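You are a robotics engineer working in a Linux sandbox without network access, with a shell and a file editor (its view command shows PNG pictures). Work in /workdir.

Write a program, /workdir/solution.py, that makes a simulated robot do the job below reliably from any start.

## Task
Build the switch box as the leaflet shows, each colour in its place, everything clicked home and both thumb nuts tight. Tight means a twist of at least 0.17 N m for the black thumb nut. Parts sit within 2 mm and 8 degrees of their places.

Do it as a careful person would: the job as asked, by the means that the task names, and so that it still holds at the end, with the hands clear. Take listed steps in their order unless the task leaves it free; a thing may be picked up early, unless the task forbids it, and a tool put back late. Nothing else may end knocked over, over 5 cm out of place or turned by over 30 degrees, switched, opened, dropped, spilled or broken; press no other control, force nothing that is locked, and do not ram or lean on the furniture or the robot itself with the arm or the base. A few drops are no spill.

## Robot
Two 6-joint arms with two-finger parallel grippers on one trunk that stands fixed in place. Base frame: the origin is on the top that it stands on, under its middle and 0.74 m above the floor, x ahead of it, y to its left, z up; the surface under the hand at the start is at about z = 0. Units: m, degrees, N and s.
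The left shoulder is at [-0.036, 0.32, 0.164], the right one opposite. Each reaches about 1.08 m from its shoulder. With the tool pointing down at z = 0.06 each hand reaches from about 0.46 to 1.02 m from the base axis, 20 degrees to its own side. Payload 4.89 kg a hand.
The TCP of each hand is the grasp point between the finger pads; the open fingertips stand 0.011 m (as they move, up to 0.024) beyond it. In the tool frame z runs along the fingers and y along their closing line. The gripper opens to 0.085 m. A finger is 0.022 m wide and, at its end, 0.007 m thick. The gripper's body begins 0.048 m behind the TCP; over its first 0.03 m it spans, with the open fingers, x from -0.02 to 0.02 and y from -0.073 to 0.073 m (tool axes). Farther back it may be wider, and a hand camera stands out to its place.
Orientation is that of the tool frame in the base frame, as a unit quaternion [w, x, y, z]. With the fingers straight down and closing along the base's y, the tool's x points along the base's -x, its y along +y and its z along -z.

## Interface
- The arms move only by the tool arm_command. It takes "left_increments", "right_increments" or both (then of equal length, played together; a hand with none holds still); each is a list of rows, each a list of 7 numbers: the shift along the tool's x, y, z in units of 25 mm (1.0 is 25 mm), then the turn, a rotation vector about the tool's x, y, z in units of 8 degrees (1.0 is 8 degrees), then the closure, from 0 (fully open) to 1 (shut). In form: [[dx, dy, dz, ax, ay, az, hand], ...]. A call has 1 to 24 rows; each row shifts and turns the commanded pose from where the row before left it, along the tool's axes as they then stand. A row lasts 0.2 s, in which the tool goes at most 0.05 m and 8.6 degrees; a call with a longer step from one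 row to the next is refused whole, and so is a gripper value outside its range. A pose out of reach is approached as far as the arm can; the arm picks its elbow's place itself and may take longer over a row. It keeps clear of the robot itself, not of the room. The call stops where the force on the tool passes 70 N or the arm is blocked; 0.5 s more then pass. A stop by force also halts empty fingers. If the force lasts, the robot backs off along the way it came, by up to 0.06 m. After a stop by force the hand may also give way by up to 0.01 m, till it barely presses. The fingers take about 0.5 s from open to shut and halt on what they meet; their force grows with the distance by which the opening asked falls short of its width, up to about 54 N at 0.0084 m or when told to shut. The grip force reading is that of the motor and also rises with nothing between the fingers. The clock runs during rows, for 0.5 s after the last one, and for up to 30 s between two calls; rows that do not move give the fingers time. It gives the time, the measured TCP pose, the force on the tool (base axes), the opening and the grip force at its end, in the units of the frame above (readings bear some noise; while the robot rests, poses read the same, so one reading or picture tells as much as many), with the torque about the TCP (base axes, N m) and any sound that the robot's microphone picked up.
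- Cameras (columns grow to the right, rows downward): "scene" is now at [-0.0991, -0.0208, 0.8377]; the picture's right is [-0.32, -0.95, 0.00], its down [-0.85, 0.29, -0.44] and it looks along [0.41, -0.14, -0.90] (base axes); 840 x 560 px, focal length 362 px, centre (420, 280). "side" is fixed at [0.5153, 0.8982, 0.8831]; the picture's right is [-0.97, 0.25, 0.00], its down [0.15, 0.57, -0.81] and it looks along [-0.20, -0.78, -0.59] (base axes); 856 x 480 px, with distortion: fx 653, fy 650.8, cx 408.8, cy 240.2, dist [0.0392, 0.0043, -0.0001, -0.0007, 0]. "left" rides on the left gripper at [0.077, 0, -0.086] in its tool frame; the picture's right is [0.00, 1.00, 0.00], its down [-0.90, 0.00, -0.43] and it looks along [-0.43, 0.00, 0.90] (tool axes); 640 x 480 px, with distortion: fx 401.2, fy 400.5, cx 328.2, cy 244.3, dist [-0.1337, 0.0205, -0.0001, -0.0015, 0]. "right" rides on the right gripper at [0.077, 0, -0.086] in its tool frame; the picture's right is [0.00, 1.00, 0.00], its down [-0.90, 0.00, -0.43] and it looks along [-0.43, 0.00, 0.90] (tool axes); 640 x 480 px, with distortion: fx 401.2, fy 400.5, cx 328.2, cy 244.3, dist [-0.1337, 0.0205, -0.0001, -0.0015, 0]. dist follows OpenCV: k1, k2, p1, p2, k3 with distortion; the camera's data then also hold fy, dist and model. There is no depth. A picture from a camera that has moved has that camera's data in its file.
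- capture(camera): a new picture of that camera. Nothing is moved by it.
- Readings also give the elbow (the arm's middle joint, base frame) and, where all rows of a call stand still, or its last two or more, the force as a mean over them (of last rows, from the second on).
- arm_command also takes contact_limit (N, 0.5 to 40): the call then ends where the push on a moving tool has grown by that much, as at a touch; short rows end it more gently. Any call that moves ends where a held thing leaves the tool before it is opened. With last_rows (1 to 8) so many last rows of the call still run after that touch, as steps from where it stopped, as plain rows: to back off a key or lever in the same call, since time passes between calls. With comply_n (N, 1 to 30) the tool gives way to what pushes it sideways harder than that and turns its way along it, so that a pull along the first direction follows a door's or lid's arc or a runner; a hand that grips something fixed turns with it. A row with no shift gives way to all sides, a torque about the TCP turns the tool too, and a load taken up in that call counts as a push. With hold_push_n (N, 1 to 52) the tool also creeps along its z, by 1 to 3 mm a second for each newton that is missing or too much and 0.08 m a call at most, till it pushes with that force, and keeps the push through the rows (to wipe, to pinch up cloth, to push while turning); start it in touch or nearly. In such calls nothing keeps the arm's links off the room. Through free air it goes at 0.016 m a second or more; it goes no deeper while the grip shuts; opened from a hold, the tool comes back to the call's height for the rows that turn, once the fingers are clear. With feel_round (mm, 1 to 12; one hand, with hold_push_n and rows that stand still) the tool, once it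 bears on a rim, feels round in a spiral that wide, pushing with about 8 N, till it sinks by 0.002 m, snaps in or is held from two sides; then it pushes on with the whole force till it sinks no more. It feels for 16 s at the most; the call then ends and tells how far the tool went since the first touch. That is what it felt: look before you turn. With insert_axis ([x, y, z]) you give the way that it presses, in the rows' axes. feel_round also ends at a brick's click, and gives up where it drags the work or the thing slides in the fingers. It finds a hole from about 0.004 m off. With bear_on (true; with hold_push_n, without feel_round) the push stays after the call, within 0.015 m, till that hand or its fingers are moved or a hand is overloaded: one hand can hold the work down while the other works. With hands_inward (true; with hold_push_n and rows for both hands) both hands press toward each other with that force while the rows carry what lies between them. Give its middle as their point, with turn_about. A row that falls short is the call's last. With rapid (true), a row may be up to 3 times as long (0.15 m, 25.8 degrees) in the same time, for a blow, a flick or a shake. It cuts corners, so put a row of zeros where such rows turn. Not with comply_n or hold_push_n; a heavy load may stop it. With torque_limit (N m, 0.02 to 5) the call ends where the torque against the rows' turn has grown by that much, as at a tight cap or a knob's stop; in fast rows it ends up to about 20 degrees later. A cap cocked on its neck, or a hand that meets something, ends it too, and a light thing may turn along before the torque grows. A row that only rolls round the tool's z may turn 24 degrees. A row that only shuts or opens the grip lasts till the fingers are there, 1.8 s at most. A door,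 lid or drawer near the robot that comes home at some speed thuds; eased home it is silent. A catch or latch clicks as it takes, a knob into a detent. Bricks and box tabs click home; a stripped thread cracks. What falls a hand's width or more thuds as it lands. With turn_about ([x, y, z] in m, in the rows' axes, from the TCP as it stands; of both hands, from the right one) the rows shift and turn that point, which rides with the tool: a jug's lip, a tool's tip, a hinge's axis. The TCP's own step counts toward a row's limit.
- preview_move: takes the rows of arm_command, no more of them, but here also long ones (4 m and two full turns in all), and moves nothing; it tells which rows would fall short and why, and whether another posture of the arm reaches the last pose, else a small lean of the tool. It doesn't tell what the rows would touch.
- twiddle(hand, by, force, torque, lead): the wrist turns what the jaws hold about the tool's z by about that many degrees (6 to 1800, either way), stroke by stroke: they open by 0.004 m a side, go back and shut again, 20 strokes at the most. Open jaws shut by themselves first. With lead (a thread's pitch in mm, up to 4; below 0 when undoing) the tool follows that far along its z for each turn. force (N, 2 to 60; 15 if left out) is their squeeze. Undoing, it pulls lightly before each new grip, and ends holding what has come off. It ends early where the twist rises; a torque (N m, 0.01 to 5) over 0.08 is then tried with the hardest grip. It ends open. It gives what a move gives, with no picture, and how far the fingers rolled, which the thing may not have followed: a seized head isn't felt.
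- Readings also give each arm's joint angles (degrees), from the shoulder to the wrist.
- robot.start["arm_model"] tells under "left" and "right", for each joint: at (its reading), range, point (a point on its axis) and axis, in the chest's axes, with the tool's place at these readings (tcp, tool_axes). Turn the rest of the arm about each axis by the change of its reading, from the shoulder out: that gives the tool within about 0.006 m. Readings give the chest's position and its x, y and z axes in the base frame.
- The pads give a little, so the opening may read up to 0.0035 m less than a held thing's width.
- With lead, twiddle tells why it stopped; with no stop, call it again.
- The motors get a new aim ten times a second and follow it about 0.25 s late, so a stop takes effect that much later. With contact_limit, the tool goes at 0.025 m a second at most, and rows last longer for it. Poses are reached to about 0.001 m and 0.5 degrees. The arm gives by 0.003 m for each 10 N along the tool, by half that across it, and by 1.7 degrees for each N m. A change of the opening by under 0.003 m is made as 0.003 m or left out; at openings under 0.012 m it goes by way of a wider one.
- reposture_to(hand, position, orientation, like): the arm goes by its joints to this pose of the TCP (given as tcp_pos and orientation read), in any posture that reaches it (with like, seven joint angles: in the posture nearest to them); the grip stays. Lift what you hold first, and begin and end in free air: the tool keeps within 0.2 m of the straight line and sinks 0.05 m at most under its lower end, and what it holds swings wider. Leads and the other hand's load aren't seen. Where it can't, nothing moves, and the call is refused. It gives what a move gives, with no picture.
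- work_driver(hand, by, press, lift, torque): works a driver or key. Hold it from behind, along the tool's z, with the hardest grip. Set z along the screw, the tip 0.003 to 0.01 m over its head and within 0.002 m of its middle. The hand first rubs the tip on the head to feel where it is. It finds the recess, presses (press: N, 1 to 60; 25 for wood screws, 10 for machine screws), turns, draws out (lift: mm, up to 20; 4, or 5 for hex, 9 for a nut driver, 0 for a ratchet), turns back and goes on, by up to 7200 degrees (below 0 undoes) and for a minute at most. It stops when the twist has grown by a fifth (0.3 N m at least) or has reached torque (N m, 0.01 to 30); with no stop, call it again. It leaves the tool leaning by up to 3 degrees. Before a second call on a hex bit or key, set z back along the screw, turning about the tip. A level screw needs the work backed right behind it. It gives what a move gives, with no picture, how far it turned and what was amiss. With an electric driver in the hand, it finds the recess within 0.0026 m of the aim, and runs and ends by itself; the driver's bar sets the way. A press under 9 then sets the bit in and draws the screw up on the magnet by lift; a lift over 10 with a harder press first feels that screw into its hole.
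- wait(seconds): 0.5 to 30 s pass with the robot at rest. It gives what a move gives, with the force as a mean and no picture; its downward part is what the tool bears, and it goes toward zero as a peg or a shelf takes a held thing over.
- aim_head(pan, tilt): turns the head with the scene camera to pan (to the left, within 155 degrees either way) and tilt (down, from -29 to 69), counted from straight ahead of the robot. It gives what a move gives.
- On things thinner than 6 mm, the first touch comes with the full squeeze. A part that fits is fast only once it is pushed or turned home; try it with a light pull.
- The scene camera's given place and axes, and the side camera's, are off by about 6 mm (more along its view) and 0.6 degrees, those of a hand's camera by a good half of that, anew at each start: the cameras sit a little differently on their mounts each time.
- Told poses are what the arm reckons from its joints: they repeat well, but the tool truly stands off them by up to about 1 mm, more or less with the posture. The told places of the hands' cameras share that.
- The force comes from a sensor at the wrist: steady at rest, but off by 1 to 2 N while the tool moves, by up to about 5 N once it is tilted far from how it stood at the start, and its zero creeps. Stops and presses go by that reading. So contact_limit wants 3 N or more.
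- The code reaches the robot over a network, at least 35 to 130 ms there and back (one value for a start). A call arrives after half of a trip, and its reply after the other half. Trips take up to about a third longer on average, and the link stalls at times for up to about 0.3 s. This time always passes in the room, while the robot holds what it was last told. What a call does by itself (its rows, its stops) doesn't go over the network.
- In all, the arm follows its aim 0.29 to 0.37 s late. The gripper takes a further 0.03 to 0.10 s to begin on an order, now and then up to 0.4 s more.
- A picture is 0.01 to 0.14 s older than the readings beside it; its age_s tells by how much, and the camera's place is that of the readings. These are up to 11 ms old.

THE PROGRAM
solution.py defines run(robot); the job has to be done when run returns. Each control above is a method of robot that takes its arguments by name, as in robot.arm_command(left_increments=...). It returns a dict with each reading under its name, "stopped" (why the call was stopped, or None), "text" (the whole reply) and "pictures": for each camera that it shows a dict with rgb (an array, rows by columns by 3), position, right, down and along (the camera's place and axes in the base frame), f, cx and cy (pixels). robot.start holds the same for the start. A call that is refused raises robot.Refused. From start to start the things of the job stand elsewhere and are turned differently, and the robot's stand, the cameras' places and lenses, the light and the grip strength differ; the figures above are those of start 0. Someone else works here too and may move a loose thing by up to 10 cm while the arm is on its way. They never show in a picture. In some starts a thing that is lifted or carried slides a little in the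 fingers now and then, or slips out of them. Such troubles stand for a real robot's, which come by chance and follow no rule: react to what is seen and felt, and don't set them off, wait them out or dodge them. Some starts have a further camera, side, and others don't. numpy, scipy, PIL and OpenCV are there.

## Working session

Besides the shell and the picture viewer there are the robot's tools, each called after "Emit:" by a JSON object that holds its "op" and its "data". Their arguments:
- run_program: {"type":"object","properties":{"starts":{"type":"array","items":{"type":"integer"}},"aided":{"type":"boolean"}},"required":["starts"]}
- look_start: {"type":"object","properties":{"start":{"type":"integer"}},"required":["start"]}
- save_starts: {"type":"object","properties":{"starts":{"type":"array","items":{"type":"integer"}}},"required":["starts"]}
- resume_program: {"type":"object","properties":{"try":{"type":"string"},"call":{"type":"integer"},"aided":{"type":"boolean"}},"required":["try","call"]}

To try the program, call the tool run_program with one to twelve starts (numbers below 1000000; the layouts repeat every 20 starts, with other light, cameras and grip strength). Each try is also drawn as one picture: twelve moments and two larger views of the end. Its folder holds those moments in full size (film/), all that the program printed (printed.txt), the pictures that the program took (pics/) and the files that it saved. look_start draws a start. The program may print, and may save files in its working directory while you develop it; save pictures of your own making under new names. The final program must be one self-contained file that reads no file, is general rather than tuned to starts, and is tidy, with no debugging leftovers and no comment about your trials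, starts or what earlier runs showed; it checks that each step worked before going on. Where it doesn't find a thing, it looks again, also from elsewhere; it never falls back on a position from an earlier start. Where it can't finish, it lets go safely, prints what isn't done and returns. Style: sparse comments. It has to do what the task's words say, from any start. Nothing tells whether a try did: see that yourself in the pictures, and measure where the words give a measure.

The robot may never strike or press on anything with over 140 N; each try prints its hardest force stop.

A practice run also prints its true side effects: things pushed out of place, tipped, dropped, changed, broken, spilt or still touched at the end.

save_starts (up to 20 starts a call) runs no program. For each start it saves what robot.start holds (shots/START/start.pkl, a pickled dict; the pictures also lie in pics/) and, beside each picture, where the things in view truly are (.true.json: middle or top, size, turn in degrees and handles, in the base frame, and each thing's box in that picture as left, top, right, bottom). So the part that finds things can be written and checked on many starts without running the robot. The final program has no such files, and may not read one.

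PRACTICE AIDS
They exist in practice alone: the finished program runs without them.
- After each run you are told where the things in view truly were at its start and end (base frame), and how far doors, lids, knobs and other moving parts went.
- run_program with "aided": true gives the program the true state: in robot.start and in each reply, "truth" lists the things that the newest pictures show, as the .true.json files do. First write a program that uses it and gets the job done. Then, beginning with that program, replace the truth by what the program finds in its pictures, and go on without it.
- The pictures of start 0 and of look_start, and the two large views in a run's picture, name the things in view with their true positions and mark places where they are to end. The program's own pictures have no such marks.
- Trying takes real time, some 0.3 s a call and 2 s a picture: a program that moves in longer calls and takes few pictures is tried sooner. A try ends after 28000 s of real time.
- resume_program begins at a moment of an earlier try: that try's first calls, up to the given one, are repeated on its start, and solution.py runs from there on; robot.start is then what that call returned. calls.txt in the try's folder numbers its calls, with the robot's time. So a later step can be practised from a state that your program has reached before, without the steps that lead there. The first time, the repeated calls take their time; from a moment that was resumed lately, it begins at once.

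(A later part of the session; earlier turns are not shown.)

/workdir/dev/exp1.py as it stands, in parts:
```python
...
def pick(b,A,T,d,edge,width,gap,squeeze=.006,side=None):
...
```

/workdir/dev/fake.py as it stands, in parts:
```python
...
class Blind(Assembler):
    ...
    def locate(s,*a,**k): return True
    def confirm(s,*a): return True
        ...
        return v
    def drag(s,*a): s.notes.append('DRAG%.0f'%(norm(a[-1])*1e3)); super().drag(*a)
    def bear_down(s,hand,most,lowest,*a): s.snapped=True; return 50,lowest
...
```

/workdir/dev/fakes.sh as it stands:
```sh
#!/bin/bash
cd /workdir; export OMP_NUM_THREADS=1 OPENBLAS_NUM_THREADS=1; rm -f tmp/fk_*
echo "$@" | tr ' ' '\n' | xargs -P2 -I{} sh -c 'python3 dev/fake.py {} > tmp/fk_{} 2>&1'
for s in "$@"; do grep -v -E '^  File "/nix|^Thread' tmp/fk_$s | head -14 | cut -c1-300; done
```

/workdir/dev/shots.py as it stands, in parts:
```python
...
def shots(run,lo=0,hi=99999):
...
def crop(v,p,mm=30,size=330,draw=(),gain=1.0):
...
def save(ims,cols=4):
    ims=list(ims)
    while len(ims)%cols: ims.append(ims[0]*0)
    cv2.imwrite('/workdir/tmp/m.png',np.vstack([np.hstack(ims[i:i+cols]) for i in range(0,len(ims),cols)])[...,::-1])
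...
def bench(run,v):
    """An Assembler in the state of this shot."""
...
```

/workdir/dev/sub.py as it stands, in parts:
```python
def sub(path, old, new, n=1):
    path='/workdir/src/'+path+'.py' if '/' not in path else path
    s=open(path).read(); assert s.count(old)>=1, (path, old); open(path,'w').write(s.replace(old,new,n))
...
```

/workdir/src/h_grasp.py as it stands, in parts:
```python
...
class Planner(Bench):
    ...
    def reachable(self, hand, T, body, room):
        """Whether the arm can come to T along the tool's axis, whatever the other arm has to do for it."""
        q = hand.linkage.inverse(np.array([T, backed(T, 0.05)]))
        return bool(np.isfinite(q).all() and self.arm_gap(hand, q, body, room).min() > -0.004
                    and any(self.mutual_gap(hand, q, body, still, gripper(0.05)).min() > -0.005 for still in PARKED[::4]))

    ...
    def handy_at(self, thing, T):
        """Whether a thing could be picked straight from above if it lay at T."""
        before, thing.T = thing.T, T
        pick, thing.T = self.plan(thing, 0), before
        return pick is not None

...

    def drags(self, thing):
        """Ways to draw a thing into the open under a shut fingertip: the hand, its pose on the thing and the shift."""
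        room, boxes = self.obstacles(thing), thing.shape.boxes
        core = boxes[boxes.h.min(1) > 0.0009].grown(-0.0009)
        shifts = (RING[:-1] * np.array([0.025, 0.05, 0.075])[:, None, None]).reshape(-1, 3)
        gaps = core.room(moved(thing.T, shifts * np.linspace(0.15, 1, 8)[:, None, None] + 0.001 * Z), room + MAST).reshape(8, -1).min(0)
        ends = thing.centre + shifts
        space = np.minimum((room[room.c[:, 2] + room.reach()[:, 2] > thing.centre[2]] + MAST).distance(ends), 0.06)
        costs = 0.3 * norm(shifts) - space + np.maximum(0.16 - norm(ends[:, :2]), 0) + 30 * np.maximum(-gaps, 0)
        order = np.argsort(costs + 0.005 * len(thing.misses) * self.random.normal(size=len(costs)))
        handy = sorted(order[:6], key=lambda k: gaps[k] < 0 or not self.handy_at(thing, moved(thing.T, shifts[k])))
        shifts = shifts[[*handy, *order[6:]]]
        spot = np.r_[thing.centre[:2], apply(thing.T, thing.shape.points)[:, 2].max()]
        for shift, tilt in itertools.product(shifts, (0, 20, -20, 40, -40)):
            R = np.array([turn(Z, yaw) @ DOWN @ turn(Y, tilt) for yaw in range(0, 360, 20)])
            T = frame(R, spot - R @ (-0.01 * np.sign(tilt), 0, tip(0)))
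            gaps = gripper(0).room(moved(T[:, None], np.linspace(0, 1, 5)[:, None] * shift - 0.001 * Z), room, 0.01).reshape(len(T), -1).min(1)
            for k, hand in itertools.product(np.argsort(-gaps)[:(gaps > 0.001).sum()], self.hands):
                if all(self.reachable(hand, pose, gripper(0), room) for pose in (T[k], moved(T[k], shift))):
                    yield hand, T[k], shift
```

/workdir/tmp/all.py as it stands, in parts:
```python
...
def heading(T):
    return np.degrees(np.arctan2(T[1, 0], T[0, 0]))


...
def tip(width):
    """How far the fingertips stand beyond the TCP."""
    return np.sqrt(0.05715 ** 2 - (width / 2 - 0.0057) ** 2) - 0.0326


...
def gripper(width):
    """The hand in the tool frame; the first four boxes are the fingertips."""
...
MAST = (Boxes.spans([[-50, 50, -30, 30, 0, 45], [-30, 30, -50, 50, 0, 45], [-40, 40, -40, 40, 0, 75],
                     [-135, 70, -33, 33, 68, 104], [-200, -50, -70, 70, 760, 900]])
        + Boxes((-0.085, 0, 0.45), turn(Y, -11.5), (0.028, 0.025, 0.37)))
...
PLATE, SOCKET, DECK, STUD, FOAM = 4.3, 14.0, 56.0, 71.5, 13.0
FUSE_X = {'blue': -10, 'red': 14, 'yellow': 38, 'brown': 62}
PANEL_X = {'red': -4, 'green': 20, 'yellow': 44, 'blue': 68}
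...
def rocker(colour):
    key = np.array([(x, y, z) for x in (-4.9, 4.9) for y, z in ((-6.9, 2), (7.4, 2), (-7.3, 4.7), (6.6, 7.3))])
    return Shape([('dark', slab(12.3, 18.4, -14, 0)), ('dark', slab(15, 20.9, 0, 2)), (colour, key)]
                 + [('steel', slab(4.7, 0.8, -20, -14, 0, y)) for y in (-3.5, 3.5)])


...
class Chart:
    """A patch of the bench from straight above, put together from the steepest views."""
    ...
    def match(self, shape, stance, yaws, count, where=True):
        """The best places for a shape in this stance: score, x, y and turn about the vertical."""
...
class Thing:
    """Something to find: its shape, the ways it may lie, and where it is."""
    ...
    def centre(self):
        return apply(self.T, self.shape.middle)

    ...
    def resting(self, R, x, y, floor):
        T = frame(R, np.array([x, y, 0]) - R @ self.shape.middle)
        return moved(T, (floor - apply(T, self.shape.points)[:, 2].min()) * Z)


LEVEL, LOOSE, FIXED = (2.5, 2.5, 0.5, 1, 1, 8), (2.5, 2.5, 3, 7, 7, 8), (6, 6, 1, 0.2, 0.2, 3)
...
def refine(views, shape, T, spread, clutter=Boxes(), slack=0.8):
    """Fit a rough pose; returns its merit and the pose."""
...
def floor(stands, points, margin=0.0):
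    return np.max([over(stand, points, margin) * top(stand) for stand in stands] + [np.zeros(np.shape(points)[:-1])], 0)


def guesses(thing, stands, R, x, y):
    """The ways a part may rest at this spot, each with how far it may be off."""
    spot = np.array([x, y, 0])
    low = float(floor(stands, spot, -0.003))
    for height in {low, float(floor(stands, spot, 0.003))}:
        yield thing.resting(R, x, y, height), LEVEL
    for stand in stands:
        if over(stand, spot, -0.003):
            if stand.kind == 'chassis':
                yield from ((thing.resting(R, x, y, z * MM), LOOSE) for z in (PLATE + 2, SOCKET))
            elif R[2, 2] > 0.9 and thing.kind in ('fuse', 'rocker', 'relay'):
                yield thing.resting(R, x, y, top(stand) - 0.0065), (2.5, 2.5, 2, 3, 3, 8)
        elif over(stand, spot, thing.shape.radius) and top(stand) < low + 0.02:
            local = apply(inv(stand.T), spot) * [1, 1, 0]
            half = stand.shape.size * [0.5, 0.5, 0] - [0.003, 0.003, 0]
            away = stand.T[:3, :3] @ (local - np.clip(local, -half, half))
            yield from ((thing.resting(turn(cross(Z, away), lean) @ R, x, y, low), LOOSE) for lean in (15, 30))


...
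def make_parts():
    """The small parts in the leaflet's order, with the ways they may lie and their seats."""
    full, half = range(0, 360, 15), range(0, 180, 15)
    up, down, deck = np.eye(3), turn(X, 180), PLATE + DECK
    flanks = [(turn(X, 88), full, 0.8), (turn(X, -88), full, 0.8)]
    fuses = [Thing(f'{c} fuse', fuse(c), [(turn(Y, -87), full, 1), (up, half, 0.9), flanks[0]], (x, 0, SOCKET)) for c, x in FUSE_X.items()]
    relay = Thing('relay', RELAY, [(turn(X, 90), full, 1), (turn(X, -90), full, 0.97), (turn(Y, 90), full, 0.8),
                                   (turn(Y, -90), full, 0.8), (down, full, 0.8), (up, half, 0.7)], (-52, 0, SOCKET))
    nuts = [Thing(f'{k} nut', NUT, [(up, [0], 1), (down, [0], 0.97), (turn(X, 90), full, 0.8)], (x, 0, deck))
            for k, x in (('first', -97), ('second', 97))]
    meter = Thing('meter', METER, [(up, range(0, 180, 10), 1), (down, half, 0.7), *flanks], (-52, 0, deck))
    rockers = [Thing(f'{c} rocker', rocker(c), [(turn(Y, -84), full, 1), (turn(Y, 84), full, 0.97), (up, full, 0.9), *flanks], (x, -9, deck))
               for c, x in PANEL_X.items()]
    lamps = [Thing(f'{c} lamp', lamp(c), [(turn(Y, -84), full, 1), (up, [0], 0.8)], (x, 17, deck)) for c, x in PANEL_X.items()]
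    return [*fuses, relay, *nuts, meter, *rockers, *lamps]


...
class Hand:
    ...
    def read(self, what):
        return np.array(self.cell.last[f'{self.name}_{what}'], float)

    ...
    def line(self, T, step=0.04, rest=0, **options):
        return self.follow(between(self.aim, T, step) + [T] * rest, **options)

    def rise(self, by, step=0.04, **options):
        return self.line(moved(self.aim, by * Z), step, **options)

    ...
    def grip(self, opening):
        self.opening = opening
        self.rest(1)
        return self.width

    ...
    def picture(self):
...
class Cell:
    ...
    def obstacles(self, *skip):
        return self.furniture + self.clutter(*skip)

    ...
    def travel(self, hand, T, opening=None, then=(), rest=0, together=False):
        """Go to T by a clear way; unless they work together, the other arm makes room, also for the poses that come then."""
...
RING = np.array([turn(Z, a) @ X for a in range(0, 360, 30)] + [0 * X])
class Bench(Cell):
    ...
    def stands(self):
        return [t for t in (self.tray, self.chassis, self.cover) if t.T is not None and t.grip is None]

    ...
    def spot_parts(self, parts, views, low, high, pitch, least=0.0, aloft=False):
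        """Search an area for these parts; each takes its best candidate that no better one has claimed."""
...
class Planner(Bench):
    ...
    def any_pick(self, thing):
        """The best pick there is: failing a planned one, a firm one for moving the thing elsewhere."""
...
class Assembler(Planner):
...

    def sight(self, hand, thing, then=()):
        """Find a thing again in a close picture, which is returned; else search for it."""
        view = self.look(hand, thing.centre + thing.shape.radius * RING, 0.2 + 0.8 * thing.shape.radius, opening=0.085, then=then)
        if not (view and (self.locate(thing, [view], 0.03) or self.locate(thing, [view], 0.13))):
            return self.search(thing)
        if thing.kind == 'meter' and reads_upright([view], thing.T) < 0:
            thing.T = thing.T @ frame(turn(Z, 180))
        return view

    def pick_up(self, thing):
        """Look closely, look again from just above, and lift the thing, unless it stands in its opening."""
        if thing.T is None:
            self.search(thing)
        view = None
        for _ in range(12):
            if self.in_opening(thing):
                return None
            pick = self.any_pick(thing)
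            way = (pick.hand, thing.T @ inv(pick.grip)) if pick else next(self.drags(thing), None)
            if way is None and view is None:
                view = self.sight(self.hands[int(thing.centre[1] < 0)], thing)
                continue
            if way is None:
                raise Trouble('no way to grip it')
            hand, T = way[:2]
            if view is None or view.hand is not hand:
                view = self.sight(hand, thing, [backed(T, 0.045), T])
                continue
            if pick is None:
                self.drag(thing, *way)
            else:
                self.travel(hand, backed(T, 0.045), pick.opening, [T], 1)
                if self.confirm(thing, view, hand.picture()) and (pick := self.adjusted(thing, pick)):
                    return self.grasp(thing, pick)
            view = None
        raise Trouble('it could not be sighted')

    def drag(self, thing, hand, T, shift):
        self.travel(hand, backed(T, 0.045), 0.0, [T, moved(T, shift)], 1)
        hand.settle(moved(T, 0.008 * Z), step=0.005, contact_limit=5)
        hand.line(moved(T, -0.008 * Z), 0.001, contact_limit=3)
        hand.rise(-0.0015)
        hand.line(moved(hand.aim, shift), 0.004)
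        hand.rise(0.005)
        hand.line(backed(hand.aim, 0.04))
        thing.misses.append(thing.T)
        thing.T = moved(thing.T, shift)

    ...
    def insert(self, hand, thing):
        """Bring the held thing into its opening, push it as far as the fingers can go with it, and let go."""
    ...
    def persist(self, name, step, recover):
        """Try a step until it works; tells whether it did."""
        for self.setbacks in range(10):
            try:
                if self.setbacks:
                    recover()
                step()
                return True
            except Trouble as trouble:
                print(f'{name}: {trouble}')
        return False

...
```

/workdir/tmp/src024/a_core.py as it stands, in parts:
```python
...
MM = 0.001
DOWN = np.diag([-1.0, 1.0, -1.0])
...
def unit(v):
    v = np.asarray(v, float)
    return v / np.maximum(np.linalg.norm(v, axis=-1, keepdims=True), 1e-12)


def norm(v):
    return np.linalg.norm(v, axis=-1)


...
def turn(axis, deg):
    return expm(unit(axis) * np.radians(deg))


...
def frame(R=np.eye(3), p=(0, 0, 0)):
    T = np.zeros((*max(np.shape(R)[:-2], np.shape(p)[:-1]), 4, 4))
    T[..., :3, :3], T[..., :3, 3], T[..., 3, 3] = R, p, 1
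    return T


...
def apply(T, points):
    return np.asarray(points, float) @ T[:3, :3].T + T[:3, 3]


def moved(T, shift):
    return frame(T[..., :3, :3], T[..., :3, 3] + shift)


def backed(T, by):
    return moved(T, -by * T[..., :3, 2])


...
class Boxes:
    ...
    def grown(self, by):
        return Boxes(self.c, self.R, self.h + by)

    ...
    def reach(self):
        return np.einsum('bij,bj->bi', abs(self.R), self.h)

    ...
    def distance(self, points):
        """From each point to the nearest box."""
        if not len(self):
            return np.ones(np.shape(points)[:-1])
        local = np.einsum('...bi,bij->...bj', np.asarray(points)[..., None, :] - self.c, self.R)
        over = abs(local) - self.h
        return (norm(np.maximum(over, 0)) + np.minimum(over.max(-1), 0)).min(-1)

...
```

View /workdir/tmp/m.png

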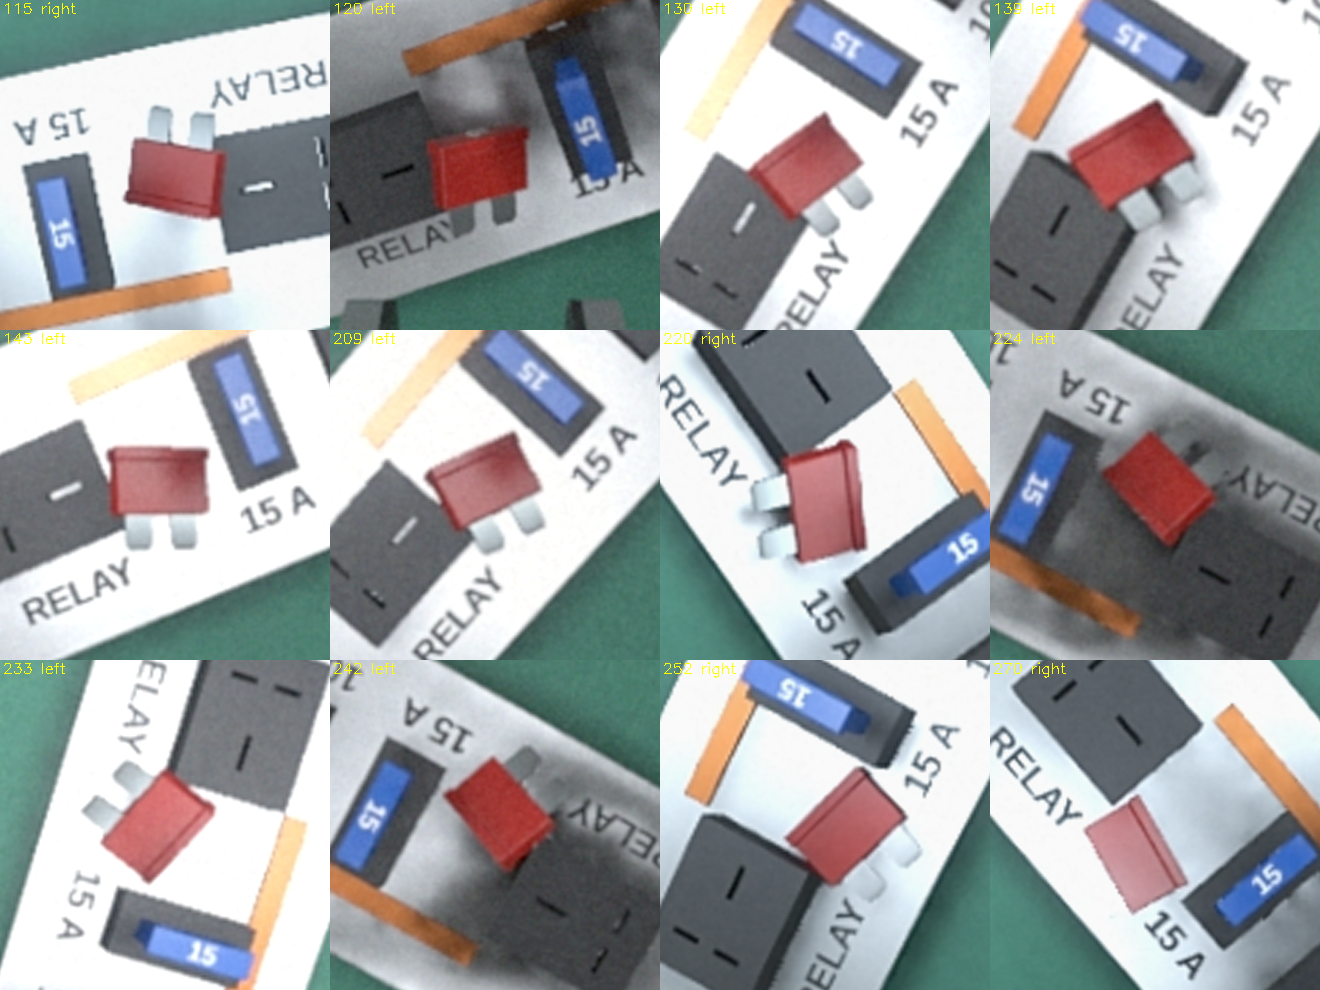

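```bash
cd /workdir; cat dev/sub.py; cat > tmp/e.py <<'E'
import sys; sys.path.insert(0,'dev')
from sub import *
sub('e_find',"""                yield from ((thing.resting(R, x, y, z * MM), LOOSE) for z in (PLATE + 2, SOCKET))
""","""                yield from ((thing.resting(R, x, y, z * MM), LOOSE) for z in (PLATE + 1, SOCKET))
                yield from ((thing.resting(turn(stand.T[:3, :3] @ way, 27) @ R, x, y, PLATE * MM), LOOSE) for way in (X, -X, Y, -Y))
""")
sub('e_find',"""[(turn(Y, -87), full, 1), (up, half, 0.9), flanks[0]], (x, 0, SOCKET)) for c, x in FUSE_X.items()]""",
"""[(turn(Y, -87), full, 1), (up, half, 0.9), (down, half, 0.85), flanks[0]], (x, 0, SOCKET))
             for c, x in FUSE_X.items()]""")
sub('e_find',"""(down, half, 0.7), *flanks], (-52, 0, deck))""","""(down, half, 0.7), (turn(Y, 86), full, 0.7), *flanks], (-52, 0, deck))""")
sub('e_find',"""    rockers = [Thing(f'{c} rocker', rocker(c), [(turn(Y, -84), full, 1), (turn(Y, 84), full, 0.97), (up, full, 0.9), *flanks], (x, -9, deck))
               for c, x in PANEL_X.items()]
""","""    lying = [(turn(Y, -84), full, 1), (turn(Y, 84), full, 0.97), (up, full, 0.9), (turn(X, 169), full, 0.7), *flanks]
    rockers = [Thing(f'{c} rocker', rocker(c), lying, (x, -9, deck)) for c, x in PANEL_X.items()]
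""")
s=open('src/h_grasp.py').read(); i=s.index("    def drags(self")
s=s[:i]+'''    def shifts(self, thing, along):
        """Where a thing might be slid to, the best way first."""
        room, boxes = self.obstacles(thing) + MAST, thing.shape.boxes
        core = boxes[boxes.h.min(1) > 0.0009].grown(-0.0009)
        shifts = (RING[:-1] @ along.T * np.array([0.025, 0.05, 0.075])[:, None, None]).reshape(-1, 3)
        gaps = core.room(moved(thing.T, shifts * np.linspace(0.15, 1, 8)[:, None, None] + 0.001 * Z), room).reshape(8, -1).min(0)
        ends = thing.centre + shifts
        space = np.minimum(room[room.c[:, 2] + room.reach()[:, 2] > thing.centre[2]].distance(ends), 0.06)
        costs = 0.3 * norm(shifts) - space + np.maximum(0.16 - norm(ends[:, :2]), 0) + 30 * np.maximum(-gaps, 0)
        order = np.argsort(costs + 0.005 * len(thing.misses) * self.random.normal(size=len(costs)))
        handy = sorted(order[:6], key=lambda k: gaps[k] < 0 or not self.handy_at(thing, moved(thing.T, shifts[k])))
        return shifts[[*handy, *order[6:]]]

    def drags(self, thing):
        """Ways to slide a thing into the open with shut fingertips, on top of it or behind it: hand, pose, shift and which of the two."""
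        room, points = self.obstacles(thing), apply(thing.T, thing.shape.points)
        along = min(self.stands(), key=lambda stand: norm(stand.centre - thing.centre)).T[:3, :3]
        manners = (False, True) if len(thing.misses) % 2 else (True, False)
        for shift, on_top, tilt in itertools.product(self.shifts(thing, along), manners, (0, 20, -20, 40, -40)):
            spot = np.r_[thing.centre[:2], points[:, 2].max()]
            if not on_top:
                spot -= unit(shift) * (((thing.centre - points) @ unit(shift)).max() + 0.014)
                spot[2] = floor(self.stands(), spot, 0.012) + 0.004
                if tilt or spot[2] > points[:, 2].max():
                    continue
            R = np.array([along @ turn(Z, yaw) @ DOWN @ turn(Y, tilt) for yaw in range(0, 360, 30)])
            asides = 0.003 * RING[::-3] @ along.T
            T = moved(frame(R, spot - R @ (-0.01 * np.sign(tilt), 0, tip(0))), asides[:, None]).reshape(-1, 4, 4)
            gaps = gripper(0).room(moved(T[:, None], np.linspace(0, 1, 7)[:, None] * shift - 0.001 * Z), room, 0.01).reshape(len(T), -1).min(1)
            order = np.argsort(2 * norm(asides).repeat(len(R)) - gaps)
            for k, hand in itertools.product(order[gaps[order] > 0.0005][:8], self.hands):
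                if all(self.reachable(hand, pose, gripper(0), room) for pose in (T[k], moved(T[k], shift))):
                    yield hand, T[k], shift, on_top
'''
open('src/h_grasp.py','w').write(s)
sub('i_job',"def drag(self, thing, hand, T, shift):","def drag(self, thing, hand, T, shift, on_top):")
sub('i_job',"""        hand.rise(-0.0015)
        hand.line(moved(hand.aim, shift), 0.004)
""","""        hand.rise(-0.0015 if on_top else 0.0025)
        hand.line(moved(hand.aim, shift), 0.004, contact_limit=15)
""")
sub('i_job','''    def sight(self, hand, thing, then=()):
        """Find a thing again in a close picture, which is returned; else search for it."""''','''    def sight(self, hand, thing, then=(), earlier=()):
        """Find a thing again in a close picture, which is returned; else search for it."""''')
sub('i_job',"""        if not (view and (self.locate(thing, [view], 0.03) or self.locate(thing, [view], 0.13))):
""","""        if not (view and (self.locate(thing, [view, *earlier], 0.03) or self.locate(thing, [view], 0.13))):
""")
sub('i_job',"""        view = None
        for _ in range(12):""","""        view, earlier = None, []
        for _ in range(14):""")
sub('i_job',"""                view = self.sight(hand, thing, [backed(T, 0.045), T])
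                continue
            if pick is None:
                self.drag(thing, *way)
            else:
                self.travel(hand, backed(T, 0.045), pick.opening, [T], 1)
                if self.confirm(thing, view, hand.picture()) and""","""                view = self.sight(hand, thing, [backed(T, 0.045), T], earlier)
                continue
            if pick is None:
                self.drag(thing, *way)
                earlier = []
            else:
                self.travel(hand, backed(T, 0.045), pick.opening, [T], 1)
                earlier = [hand.picture()]
                if self.confirm(thing, view, earlier[0]) and""")
sub('i_job',"for self.setbacks in range(10):","for self.setbacks in range(14):")
E
python3 tmp/e.py; sed -i "s/def drag(s,\*a): s.notes.append('DRAG%.0f'%(norm(a\[-1\])\*1e3))/def drag(s,*a): s.notes.append('DRAG%.0f%s'%(norm(a[-2])*1e3,'' if a[-1] else 'B'))/" dev/fake.py; cat src/a_core.py | sed -n 1,180p
```

```text
def sub(path, old, new, n=1):
    path='/workdir/src/'+path+'.py' if '/' not in path else path
    s=open(path).read(); assert s.count(old)>=1, (path, old); open(path,'w').write(s.replace(old,new,n))
def between(path, a, b, new):
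    path='/workdir/src/'+path+'.py' if '/' not in path else path
    s=open(path).read(); i=s.index(a); j=s.index(b,i) if b else len(s); open(path,'w').write(s[:i]+new+s[j:])
import collections
import functools
import itertools

import cv2
import numpy as np
from scipy import fft, ndimage
from scipy.spatial import ConvexHull
from scipy.spatial.transform import Rotation

X, Y, Z = np.eye(3)
MM = 0.001
DOWN = np.diag([-1.0, 1.0, -1.0])


class Trouble(Exception):
    """A step did not work; it may be tried again."""


# ---------------------------------------------------------------- geometry

def unit(v):
    v = np.asarray(v, float)
    return v / np.maximum(np.linalg.norm(v, axis=-1, keepdims=True), 1e-12)


def norm(v):
    return np.linalg.norm(v, axis=-1)


def cross(a, b):
    a, b = np.asarray(a, float), np.asarray(b, float)
    return a[..., [1, 2, 0]] * b[..., [2, 0, 1]] - a[..., [2, 0, 1]] * b[..., [1, 2, 0]]


def dot(a, b):
    return (a * b).sum(-1)


def expm(v):
    return cv2.Rodrigues(np.asarray(v, float))[0]


def logm(R):
    return Rotation.from_matrix(R).as_rotvec()


def turn(axis, deg):
    return expm(unit(axis) * np.radians(deg))


def angle(Ra, Rb):
    return np.degrees(np.arccos(np.clip(((Ra * Rb).sum((-1, -2)) - 1) / 2, -1, 1)))


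def frame(R=np.eye(3), p=(0, 0, 0)):
    T = np.zeros((*max(np.shape(R)[:-2], np.shape(p)[:-1]), 4, 4))
    T[..., :3, :3], T[..., :3, 3], T[..., 3, 3] = R, p, 1
    return T


def inv(T):
    return np.linalg.inv(T)


def apply(T, points):
    return np.asarray(points, float) @ T[:3, :3].T + T[:3, 3]


def moved(T, shift):
    return frame(T[..., :3, :3], T[..., :3, 3] + shift)


def backed(T, by):
    return moved(T, -by * T[..., :3, 2])


def axes(y, z):
    z = unit(z)
    x = unit(cross(y, z))
    return np.stack([x, cross(z, x), z + 0 * x], -1)


def slant(a, b):
    return np.degrees(np.arccos(np.clip(dot(a, b), -1, 1)))


def heading(T):
    return np.degrees(np.arctan2(T[1, 0], T[0, 0]))


def flat(x, y, yaw, z=0.0):
    return frame(turn(Z, yaw), (x, y, z))


class Boxes:
    """Oriented boxes: centres, axes (as columns) and half sizes."""

    def __init__(self, c=(), R=(), h=()):
        self.c = np.reshape(c, (-1, 3))
        self.R = np.reshape(R, (-1, 3, 3))
        self.h = np.reshape(h, (-1, 3))

    @staticmethod
    def spans(rows):
        """From rows of x0, x1, y0, y1, z0, z1 in millimetres."""
        r = np.reshape(rows, (-1, 3, 2)) * MM
        return Boxes(r.mean(2), np.tile(np.eye(3), (len(r), 1, 1)), abs(r[..., 1] - r[..., 0]) / 2)

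    def __add__(self, other):
        return Boxes(np.r_[self.c, other.c], np.r_[self.R, other.R], np.r_[self.h, other.h])

    def __getitem__(self, which):
        return Boxes(self.c[which], self.R[which], self.h[which])

    def __len__(self):
        return len(self.c)

    def at(self, T):
        """Copies at one or more poses, pose by pose."""
        T = np.reshape(T, (-1, 4, 4))
        c = np.einsum('tij,bj->tbi', T[:, :3, :3], self.c) + T[:, None, :3, 3]
        return Boxes(c, T[:, None, :3, :3] @ self.R, np.tile(self.h, (len(T), 1)))

    def grown(self, by):
        return Boxes(self.c, self.R, self.h + by)

    def widened(self, by):
        return self.grown(by * (abs(self.R[:, 2]) < 0.9))

    def reach(self):
        return np.einsum('bij,bj->bi', abs(self.R), self.h)

    def corners(self):
        signs = np.array(list(itertools.product((-1, 1), repeat=3)))
        return self.c[:, None] + np.einsum('bij,bkj->bki', self.R, signs * self.h[:, None])

    def distance(self, points):
        """From each point to the nearest box."""
        if not len(self):
            return np.ones(np.shape(points)[:-1])
        local = np.einsum('...bi,bij->...bj', np.asarray(points)[..., None, :] - self.c, self.R)
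        over = abs(local) - self.h
        return (norm(np.maximum(over, 0)) + np.minimum(over.max(-1), 0)).min(-1)

    def hide(self, eye, points):
        """Which of the points lie behind a box, seen from the eye."""
        rays = np.reshape(points, (-1, 3)) - eye
        out = np.zeros(len(rays), bool)
        if len(rays):
            way, away = unit(rays.mean(0)), self.c - eye
            cone = np.arccos(np.clip((unit(rays) @ way).min(), -1, 1)) + np.arcsin(np.minimum(norm(self.h) / norm(away), 1))
            for k in np.flatnonzero((unit(away) @ way > np.cos(np.minimum(cone, 3))) | (norm(self.h) > norm(away))):
                slope = self.R[k].T @ rays.T + 1e-12
                middle, half = (away[k] @ self.R[k])[:, None] / slope, self.h[k][:, None] / abs(slope)
                enter = (middle - half).max(0)
                out |= (enter < (middle + half).min(0)) & (enter < 1) & (enter > 0)
        return out.reshape(np.shape(points)[:-1])

    def gaps(self, other, cap=0.03):
        """For each box a lower bound of its distance to the others; below zero where they overlap."""
        out = np.full(len(self), cap)
        if not len(other) or not len(self):
            return out
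        reach = self.reach() + cap
        other = other[((other.c + other.reach() > (self.c - reach).min(0)) & (other.c - other.reach() < (self.c + reach).max(0))).all(1)]
        near = abs(self.c[:, None] - other.c) < reach[:, None] + other.reach()
        i, j = np.nonzero(near.all(-1))
        A, B = self.R[i].transpose(0, 2, 1), other.R[j].transpose(0, 2, 1)
        mixed = cross(A[:, :, None], B[:, None]).reshape(-1, 9, 3)
        ways = np.concatenate([A, B, unit(mixed)], 1)
        gap = (abs(ways @ (self.c[i] - other.c[j])[..., None]) - abs(ways @ self.R[i]) @ self.h[i][..., None]
               - abs(ways @ other.R[j]) @ other.h[j][..., None])[..., 0]
        gap[:, 6:][norm(mixed) < 1e-3] = -1
        np.minimum.at(out, i, gap.max(1))
        return out

    def room(self, poses, others, cap=0.03):
        """The smallest gap to the others at each of the poses."""
        return self.at(poses).gaps(others, cap).reshape(-1, len(self)).min(1)
```

```bash
cd /workdir; export OMP_NUM_THREADS=1 OPENBLAS_NUM_THREADS=1; python3 - <<'E'
exec(open('dev/shots.py').read())
import time
vs={v.call:v for v in shots('030_start48',113,330)}; ims=[]
for cs in ((115,),(122,120),(139,),(209,),(233,),(315,),(323,325)):
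    v=vs[cs[0]]; b=bench('030_start48',v); t=b.by['red fuse']
    if cs[0]>320: t.T=vs[315].by['red fuse'].T
    t0=time.time(); r=b.locate(t,[vs[c] for c in cs],0.03 if cs[0]<300 else 0.16); t1=time.time()
    p=b.any_pick(t); d=None if p else next(b.drags(t),None); t.misses.append(t.T); d2=None if p else next(b.drags(t),None)
    print(cs,r,(t.centre*1e3).round(1),t.T[2,:3],'%.1fs %.1fs'%(t1-t0,time.time()-t1),p and (p.width,p.grip[:3,3]),*[x and ((x[1][:3,3]*1e3).round(0),x[2]*1e3,x[3]) for x in (d,d2)])
    ims.append(crop(v,t.centre,30,draw=[(t.shape,t.T)]))
save(ims)
E
dev/fakes.sh 5 8 9 10 12 14 16 18
```

```text
Traceback (most recent call last):
  File "/workdir/dev/fake.py", line 65, in <module>
    try: b.set_in(th)
         ~~~~~~~~^^^^
  File "/workdir/tmp/all.py", line 1994, in set_in
    if not thing.entered and (hand := self.fetch(thing)):
                                      ~~~~~~~~~~^^^^^^^
  File "/workdir/tmp/all.py", line 1792, in fetch
    hand = self.holder(thing) or self.pick_up(thing)
                                 ~~~~~~~~~~~~^^^^^^^
  File "/workdir/tmp/all.py", line 1648, in pick_up
    way = (pick.hand, thing.T @ inv(pick.grip)) if pick else next(self.drags(thing), None)
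                                                             ~~~~^^^^^^^^^^^^^^^^^^^^^^^^^
  File "/workdir/tmp/all.py", line 1590, in drags
Traceback (most recent call last):
  File "/workdir/dev/fake.py", line 65, in <module>
    try: b.set_in(th)
         ~~~~~~~~^^^^
  File "/workdir/tmp/all.py", line 1994, in set_in
    if not thing.entered and (hand := self.fetch(thing)):
                                      ~~~~~~~~~~^^^^^^^
  File "/workdir/tmp/all.py", line 1792, in fetch
    hand = self.holder(thing) or self.pick_up(thing)
                                 ~~~~~~~~~~~~^^^^^^^
  File "/workdir/tmp/all.py", line 1648, in pick_up
    way = (pick.hand, thing.T @ inv(pick.grip)) if pick else next(self.drags(thing), None)
                                                             ~~~~^^^^^^^^^^^^^^^^^^^^^^^^^
  File "/workdir/tmp/all.py", line 1590, in drags
Traceback (most recent call last):
  File "/workdir/dev/fake.py", line 65, in <module>
    try: b.set_in(th)
         ~~~~~~~~^^^^
  File "/workdir/tmp/all.py", line 1994, in set_in
    if not thing.entered and (hand := self.fetch(thing)):
                                      ~~~~~~~~~~^^^^^^^
  File "/workdir/tmp/all.py", line 1792, in fetch
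    hand = self.holder(thing) or self.pick_up(thing)
                                 ~~~~~~~~~~~~^^^^^^^
  File "/workdir/tmp/all.py", line 1648, in pick_up
    way = (pick.hand, thing.T @ inv(pick.grip)) if pick else next(self.drags(thing), None)
                                                             ~~~~^^^^^^^^^^^^^^^^^^^^^^^^^
  File "/workdir/tmp/all.py", line 1590, in drags
Traceback (most recent call last):
  File "/workdir/dev/fake.py", line 65, in <module>
    try: b.set_in(th)
         ~~~~~~~~^^^^
  File "/workdir/tmp/all.py", line 1994, in set_in
    if not thing.entered and (hand := self.fetch(thing)):
                                      ~~~~~~~~~~^^^^^^^
  File "/workdir/tmp/all.py", line 1792, in fetch
    hand = self.holder(thing) or self.pick_up(thing)
                                 ~~~~~~~~~~~~^^^^^^^
  File "/workdir/tmp/all.py", line 1648, in pick_up
    way = (pick.hand, thing.T @ inv(pick.grip)) if pick else next(self.drags(thing), None)
                                                             ~~~~^^^^^^^^^^^^^^^^^^^^^^^^^
  File "/workdir/tmp/all.py", line 1590, in drags
Traceback (most recent call last):
  File "/workdir/dev/fake.py", line 65, in <module>
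    try: b.set_in(th)
         ~~~~~~~~^^^^
  File "/workdir/tmp/all.py", line 1994, in set_in
    if not thing.entered and (hand := self.fetch(thing)):
                                      ~~~~~~~~~~^^^^^^^
  File "/workdir/tmp/all.py", line 1792, in fetch
    hand = self.holder(thing) or self.pick_up(thing)
                                 ~~~~~~~~~~~~^^^^^^^
  File "/workdir/tmp/all.py", line 1648, in pick_up
    way = (pick.hand, thing.T @ inv(pick.grip)) if pick else next(self.drags(thing), None)
                                                             ~~~~^^^^^^^^^^^^^^^^^^^^^^^^^
  File "/workdir/tmp/all.py", line 1590, in drags
Traceback (most recent call last):
  File "/workdir/dev/fake.py", line 65, in <module>
    try: b.set_in(th)
         ~~~~~~~~^^^^
  File "/workdir/tmp/all.py", line 1994, in set_in
    if not thing.entered and (hand := self.fetch(thing)):
                                      ~~~~~~~~~~^^^^^^^
  File "/workdir/tmp/all.py", line 1792, in fetch
    hand = self.holder(thing) or self.pick_up(thing)
                                 ~~~~~~~~~~~~^^^^^^^
  File "/workdir/tmp/all.py", line 1648, in pick_up
    way = (pick.hand, thing.T @ inv(pick.grip)) if pick else next(self.drags(thing), None)
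                                                             ~~~~^^^^^^^^^^^^^^^^^^^^^^^^^
  File "/workdir/tmp/all.py", line 1590, in drags
Traceback (most recent call last):
  File "/workdir/dev/fake.py", line 65, in <module>
    try: b.set_in(th)
         ~~~~~~~~^^^^
  File "/workdir/tmp/all.py", line 1994, in set_in
    if not thing.entered and (hand := self.fetch(thing)):
                                      ~~~~~~~~~~^^^^^^^
  File "/workdir/tmp/all.py", line 1792, in fetch
    hand = self.holder(thing) or self.pick_up(thing)
                                 ~~~~~~~~~~~~^^^^^^^
  File "/workdir/tmp/all.py", line 1648, in pick_up
    way = (pick.hand, thing.T @ inv(pick.grip)) if pick else next(self.drags(thing), None)
                                                             ~~~~^^^^^^^^^^^^^^^^^^^^^^^^^
  File "/workdir/tmp/all.py", line 1590, in drags
Traceback (most recent call last):
  File "/workdir/dev/fake.py", line 65, in <module>
    try: b.set_in(th)
         ~~~~~~~~^^^^
  File "/workdir/tmp/all.py", line 1994, in set_in
    if not thing.entered and (hand := self.fetch(thing)):
                                      ~~~~~~~~~~^^^^^^^
  File "/workdir/tmp/all.py", line 1792, in fetch
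    hand = self.holder(thing) or self.pick_up(thing)
                                 ~~~~~~~~~~~~^^^^^^^
  File "/workdir/tmp/all.py", line 1648, in pick_up
    way = (pick.hand, thing.T @ inv(pick.grip)) if pick else next(self.drags(thing), None)
                                                             ~~~~^^^^^^^^^^^^^^^^^^^^^^^^^
  File "/workdir/tmp/all.py", line 1590, in dragsTraceback (most recent call last):
  File "<stdin>", line 8, in <module>
  File "/workdir/tmp/all.py", line 1590, in drags
    T = moved(frame(R, spot - R @ (-0.01 * np.sign(tilt), 0, tip(0))), asides[:, None]).reshape(-1, 4, 4)
        ~~~~~^^^^^^^^^^^^^^^^^^^^^^^^^^^^^^^^^^^^^^^^^^^^^^^^^^^^^^^^^^^^^^^^^^^^^^^^^^
  File "/workdir/tmp/all.py", line 71, in moved
    return frame(T[..., :3, :3], T[..., :3, 3] + shift)
  File "/workdir/tmp/all.py", line 58, in frame
    T[..., :3, :3], T[..., :3, 3], T[..., 3, 3] = R, p, 1
                    ~^^^^^^^^^^^^
ValueError: could not broadcast input array from shape (5,12,3) into shape (12,3)
```

View /workdir/tmp/m.png

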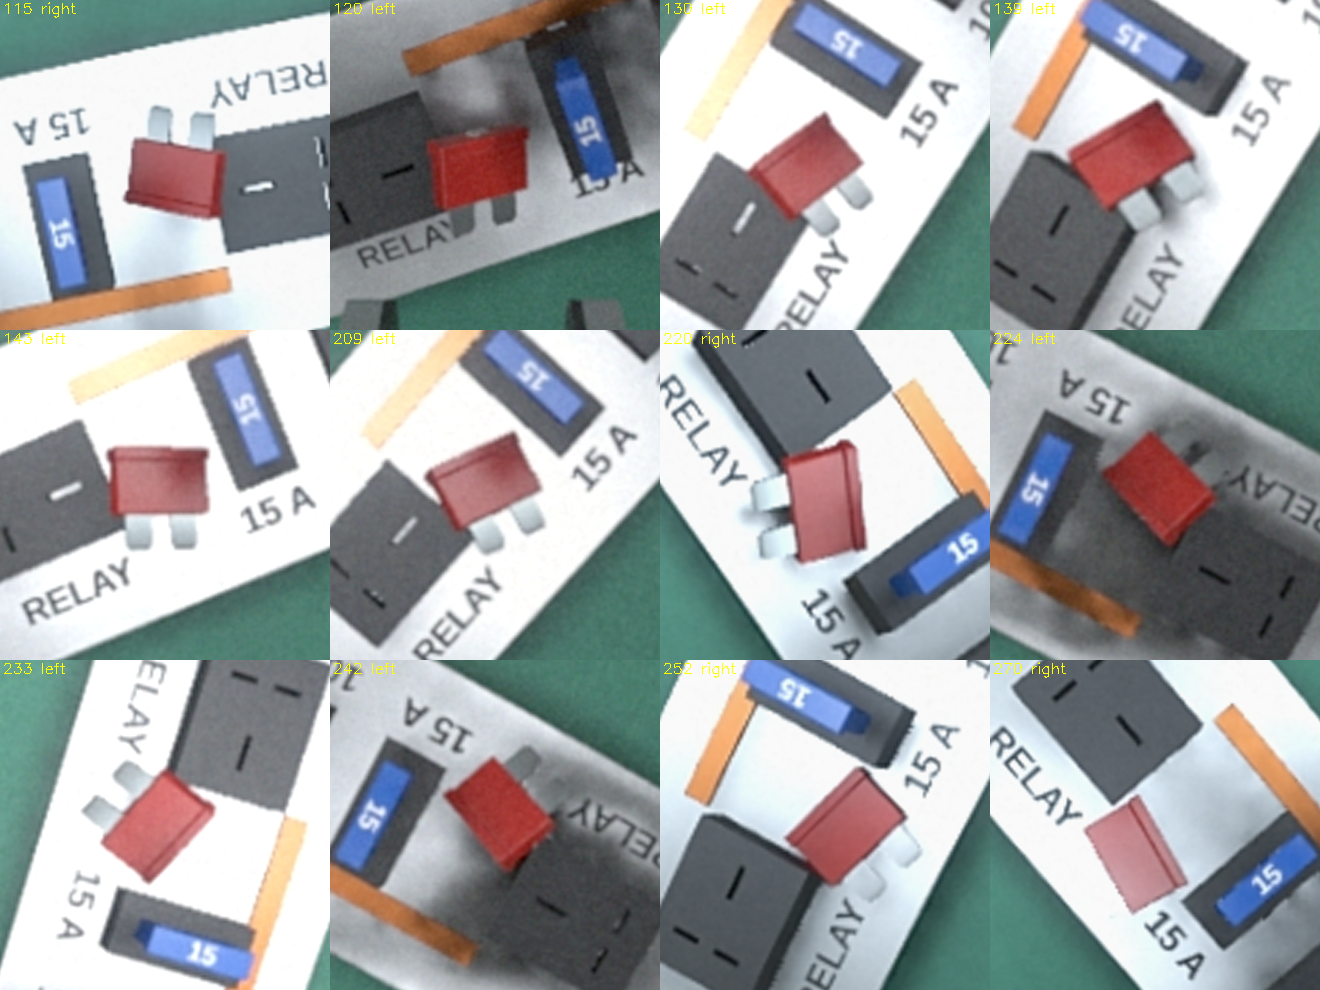

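```bash
cd /workdir; export OMP_NUM_THREADS=1 OPENBLAS_NUM_THREADS=1; sed -i 's/T = np.zeros((\*max(np.shape(R)\[:-2\], np.shape(p)\[:-1\]), 4, 4))/T = np.zeros((*np.broadcast_shapes(np.shape(R)[:-2], np.shape(p)[:-1]), 4, 4))/' src/a_core.py; cat > tmp/t.py <<'E'
exec(open('dev/shots.py').read())
import time
vs={v.call:v for v in shots('030_start48',113,330)}; ims=[]
for cs in ((115,),(122,120),(139,),(209,),(233,),(315,),(323,325)):
    v=vs[cs[0]]; b=bench('030_start48',v); t=b.by['red fuse']
    if cs[0]>320: t.T=vs[315].by['red fuse'].T
    t0=time.time(); r=b.locate(t,[vs[c] for c in cs],0.03 if cs[0]<300 else 0.16); t1=time.time()
    p=b.any_pick(t); d=None if p else next(b.drags(t),None); t.misses.append(t.T); d2=None if p else next(b.drags(t),None)
    print(cs,r,(t.centre*1e3).round(1),t.T[2,:3],'%.1fs %.1fs'%(t1-t0,time.time()-t1),p and (p.width,p.grip[:3,3]),*[x and ((x[1][:3,3]*1e3).round(0),x[2]*1e3,x[3]) for x in (d,d2)])
    ims.append(crop(v,t.centre,30,draw=[(t.shape,t.T)]))
save(ims)
E
python3 tmp/t.py 2>&1 | tail -12
```

```text
(115,) True [267.5 121.4  12.8] [ 0.85 -0.52 -0.1 ] 0.9s 0.1s None (array([267., 122.,  44.]), array([-35.55,  66.04,  -0.3 ]), True) (array([267., 122.,  44.]), array([-35.55,  66.04,  -0.3 ]), True)
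(122, 120) True [267.8 121.   12.8] [ 0.85 -0.52 -0.1 ] 2.1s 0.1s None (array([268., 121.,  44.]), array([-35.55,  66.04,  -0.3 ]), True) (array([268., 121.,  44.]), array([-35.55,  66.04,  -0.3 ]), True)
(139,) False [230.9 185.7  13.9] [1.   0.02 0.08] 0.3s 0.1s (np.float64(0.0182), array([0.01, 0.  , 0.02])) None None
(209,) True [265.6 120.8  12.9] [ 0.9  -0.43 -0.1 ] 0.8s 0.1s None (array([266., 121.,  43.]), array([ 2.26, 74.97, -0.08]), True) (array([266., 121.,  43.]), array([ 2.26, 74.97, -0.08]), True)
(233,) False [266.1 175.8   5.8] [1.   0.   0.06] 0.3s 0.1s (np.float64(0.0182), array([0.01, 0.  , 0.02])) None None
(315,) False [220.4 115.4  13.2] [-0.   -0.01  1.  ] 0.5s 0.0s (np.float64(0.004900000000000001), array([0.  , 0.  , 0.03])) None None
(323, 325) False [220.4 115.4  13.2] [-0.   -0.01  1.  ] 0.7s 0.0s (np.float64(0.004900000000000001), array([0.  , 0.  , 0.03])) None None
```

```bash
cd /workdir; export OMP_NUM_THREADS=1 OPENBLAS_NUM_THREADS=1; grep -n -A22 "^def tip" src/b_kin.py; cat > tmp/t.py <<'E'
exec(open('dev/shots.py').read())
import time
vs={v.call:v for v in shots('030_start48',113,330)}; ims=[]
for cs in ((315,),(323,325)):
    v=vs[cs[0]]; b=bench('030_start48',v); t=b.by['red fuse']; V=[vs[c] for c in cs]
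    r=b.spot_parts([t],V,np.array([.12,.1]),np.array([.25,.23]),.0015,aloft=True); print([(m,T[:3,3]*1e3,T[2,:3]) for m,T in r.values()])
    best=max((refine(V,t.shape,t.resting(turn(Z,a)@turn(X,180),.189,.164,0),LEVEL) for a in range(0,180,10)),key=lambda f:f[0]); print(best[0],best[1][:3,3]*1e3,heading(best[1]))
    ch=Chart(V,(.12,.1),(.25,.23),.0015,.01)
    for st,yaws,w in t.stances: print(np.round(ch.match(t.shape,st,yaws,2),3))
    ims+=[crop(x,apply(best[1],t.shape.middle),20,draw=[(t.shape,best[1])]) for x in V]
save(ims)
v=vs[209]; b=bench('030_start48',v); t=b.by['red fuse']; b.locate(t,[v],.03); t.misses.append(t.T)
for d in itertools.islice(b.drags(t),400):
    if not d[3]: print(d[1][:3,3]*1e3,d[2]*1e3); break
E
python3 tmp/t.py 2>&1 | tail -32
```

```text
80:def tip(width):
81-    """How far the fingertips stand beyond the TCP."""
82-    return np.sqrt(0.05715 ** 2 - (width / 2 - 0.0057) ** 2) - 0.0326
83-
84-
85-def strut(a, b, wide, thick):
86-    a, b = np.array([0, *a]) * MM, np.array([0, *b]) * MM
87-    return Boxes((a + b) / 2, axes(cross(b - a, X), b - a), (wide * MM, thick * MM, norm(b - a) / 2))
88-
89-
90-@functools.lru_cache(256)
91-def gripper(width):
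92-    """The hand in the tool frame; the first four boxes are the fingertips."""
93-    h, t, s = width / 2 / MM, tip(width) / MM, width / 0.085
94-    out = Boxes.spans([[-11, 11, k * h, k * (h + 7), t - 38, t] for k in (-1, 1)]
95-                      + [[-8.5, 8.5, k * (h + 7), k * (h + 13.5), t - 44, t - 6] for k in (-1, 1)]
96-                      + [[-13.5, 13.5, k * (h + 1), k * (h + 26 + 5 * s), t - 60, t - 45] for k in (-1, 1)])
97-    for k in (-1, 1):
98-        out += strut((k * (h + 23 + 6 * s), t - 50), (k * (62 + 5 * s), -73 - 25 * s), 14, 7.5)
99-        out += strut((k * (h + 7), t - 52), (k * 13, -88), 19.5, 6)
100-    return out + Boxes.spans([[-20, 20, -30, 30, -62, -48], [-30, 30, -44, 44, -105, -62], [-38, 38, -38, 38, -150, -95],
101-                              [-56, -35, -18, 18, -127, -83], [36, 99, -19, 19, -122, -82]])
102-
[(np.float64(0.28736757349447095), array([188.48, 162.9 ,   6.39]), array([0., 0., 1.]))]
0.14279393470664978 [189.24 164.93  12.2 ] 30.70294683259125
[[ 0.02  0.25  0.21 60.  ]
 [ 0.02  0.19  0.16 45.  ]]
[[ 0.45  0.19  0.16 45.  ]
 [ 0.01  0.25  0.11  0.  ]]
[[ 0.17  0.19  0.16 45.  ]
 [ 0.02  0.22  0.12  0.  ]]
[[  0.28   0.19   0.17  30.  ]
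 [  0.02   0.18   0.1  285.  ]]
[(np.float64(0.07681248358244781), array([188.96, 165.3 ,   6.32]), array([ 0., -0.,  1.]))]
0.07125199397636932 [189.02 164.13  12.16] 57.22616871440365
[[0.04 0.18 0.11 0.  ]
 [0.03 0.2  0.11 0.  ]]
[[ 0.09  0.19  0.16 45.  ]
 [ 0.02  0.18  0.1  90.  ]]
[[  0.05   0.19   0.16  45.  ]
 [  0.02   0.18   0.1  105.  ]]
[[  0.06   0.18   0.17  45.  ]
 [  0.06   0.19   0.16 225.  ]]
```

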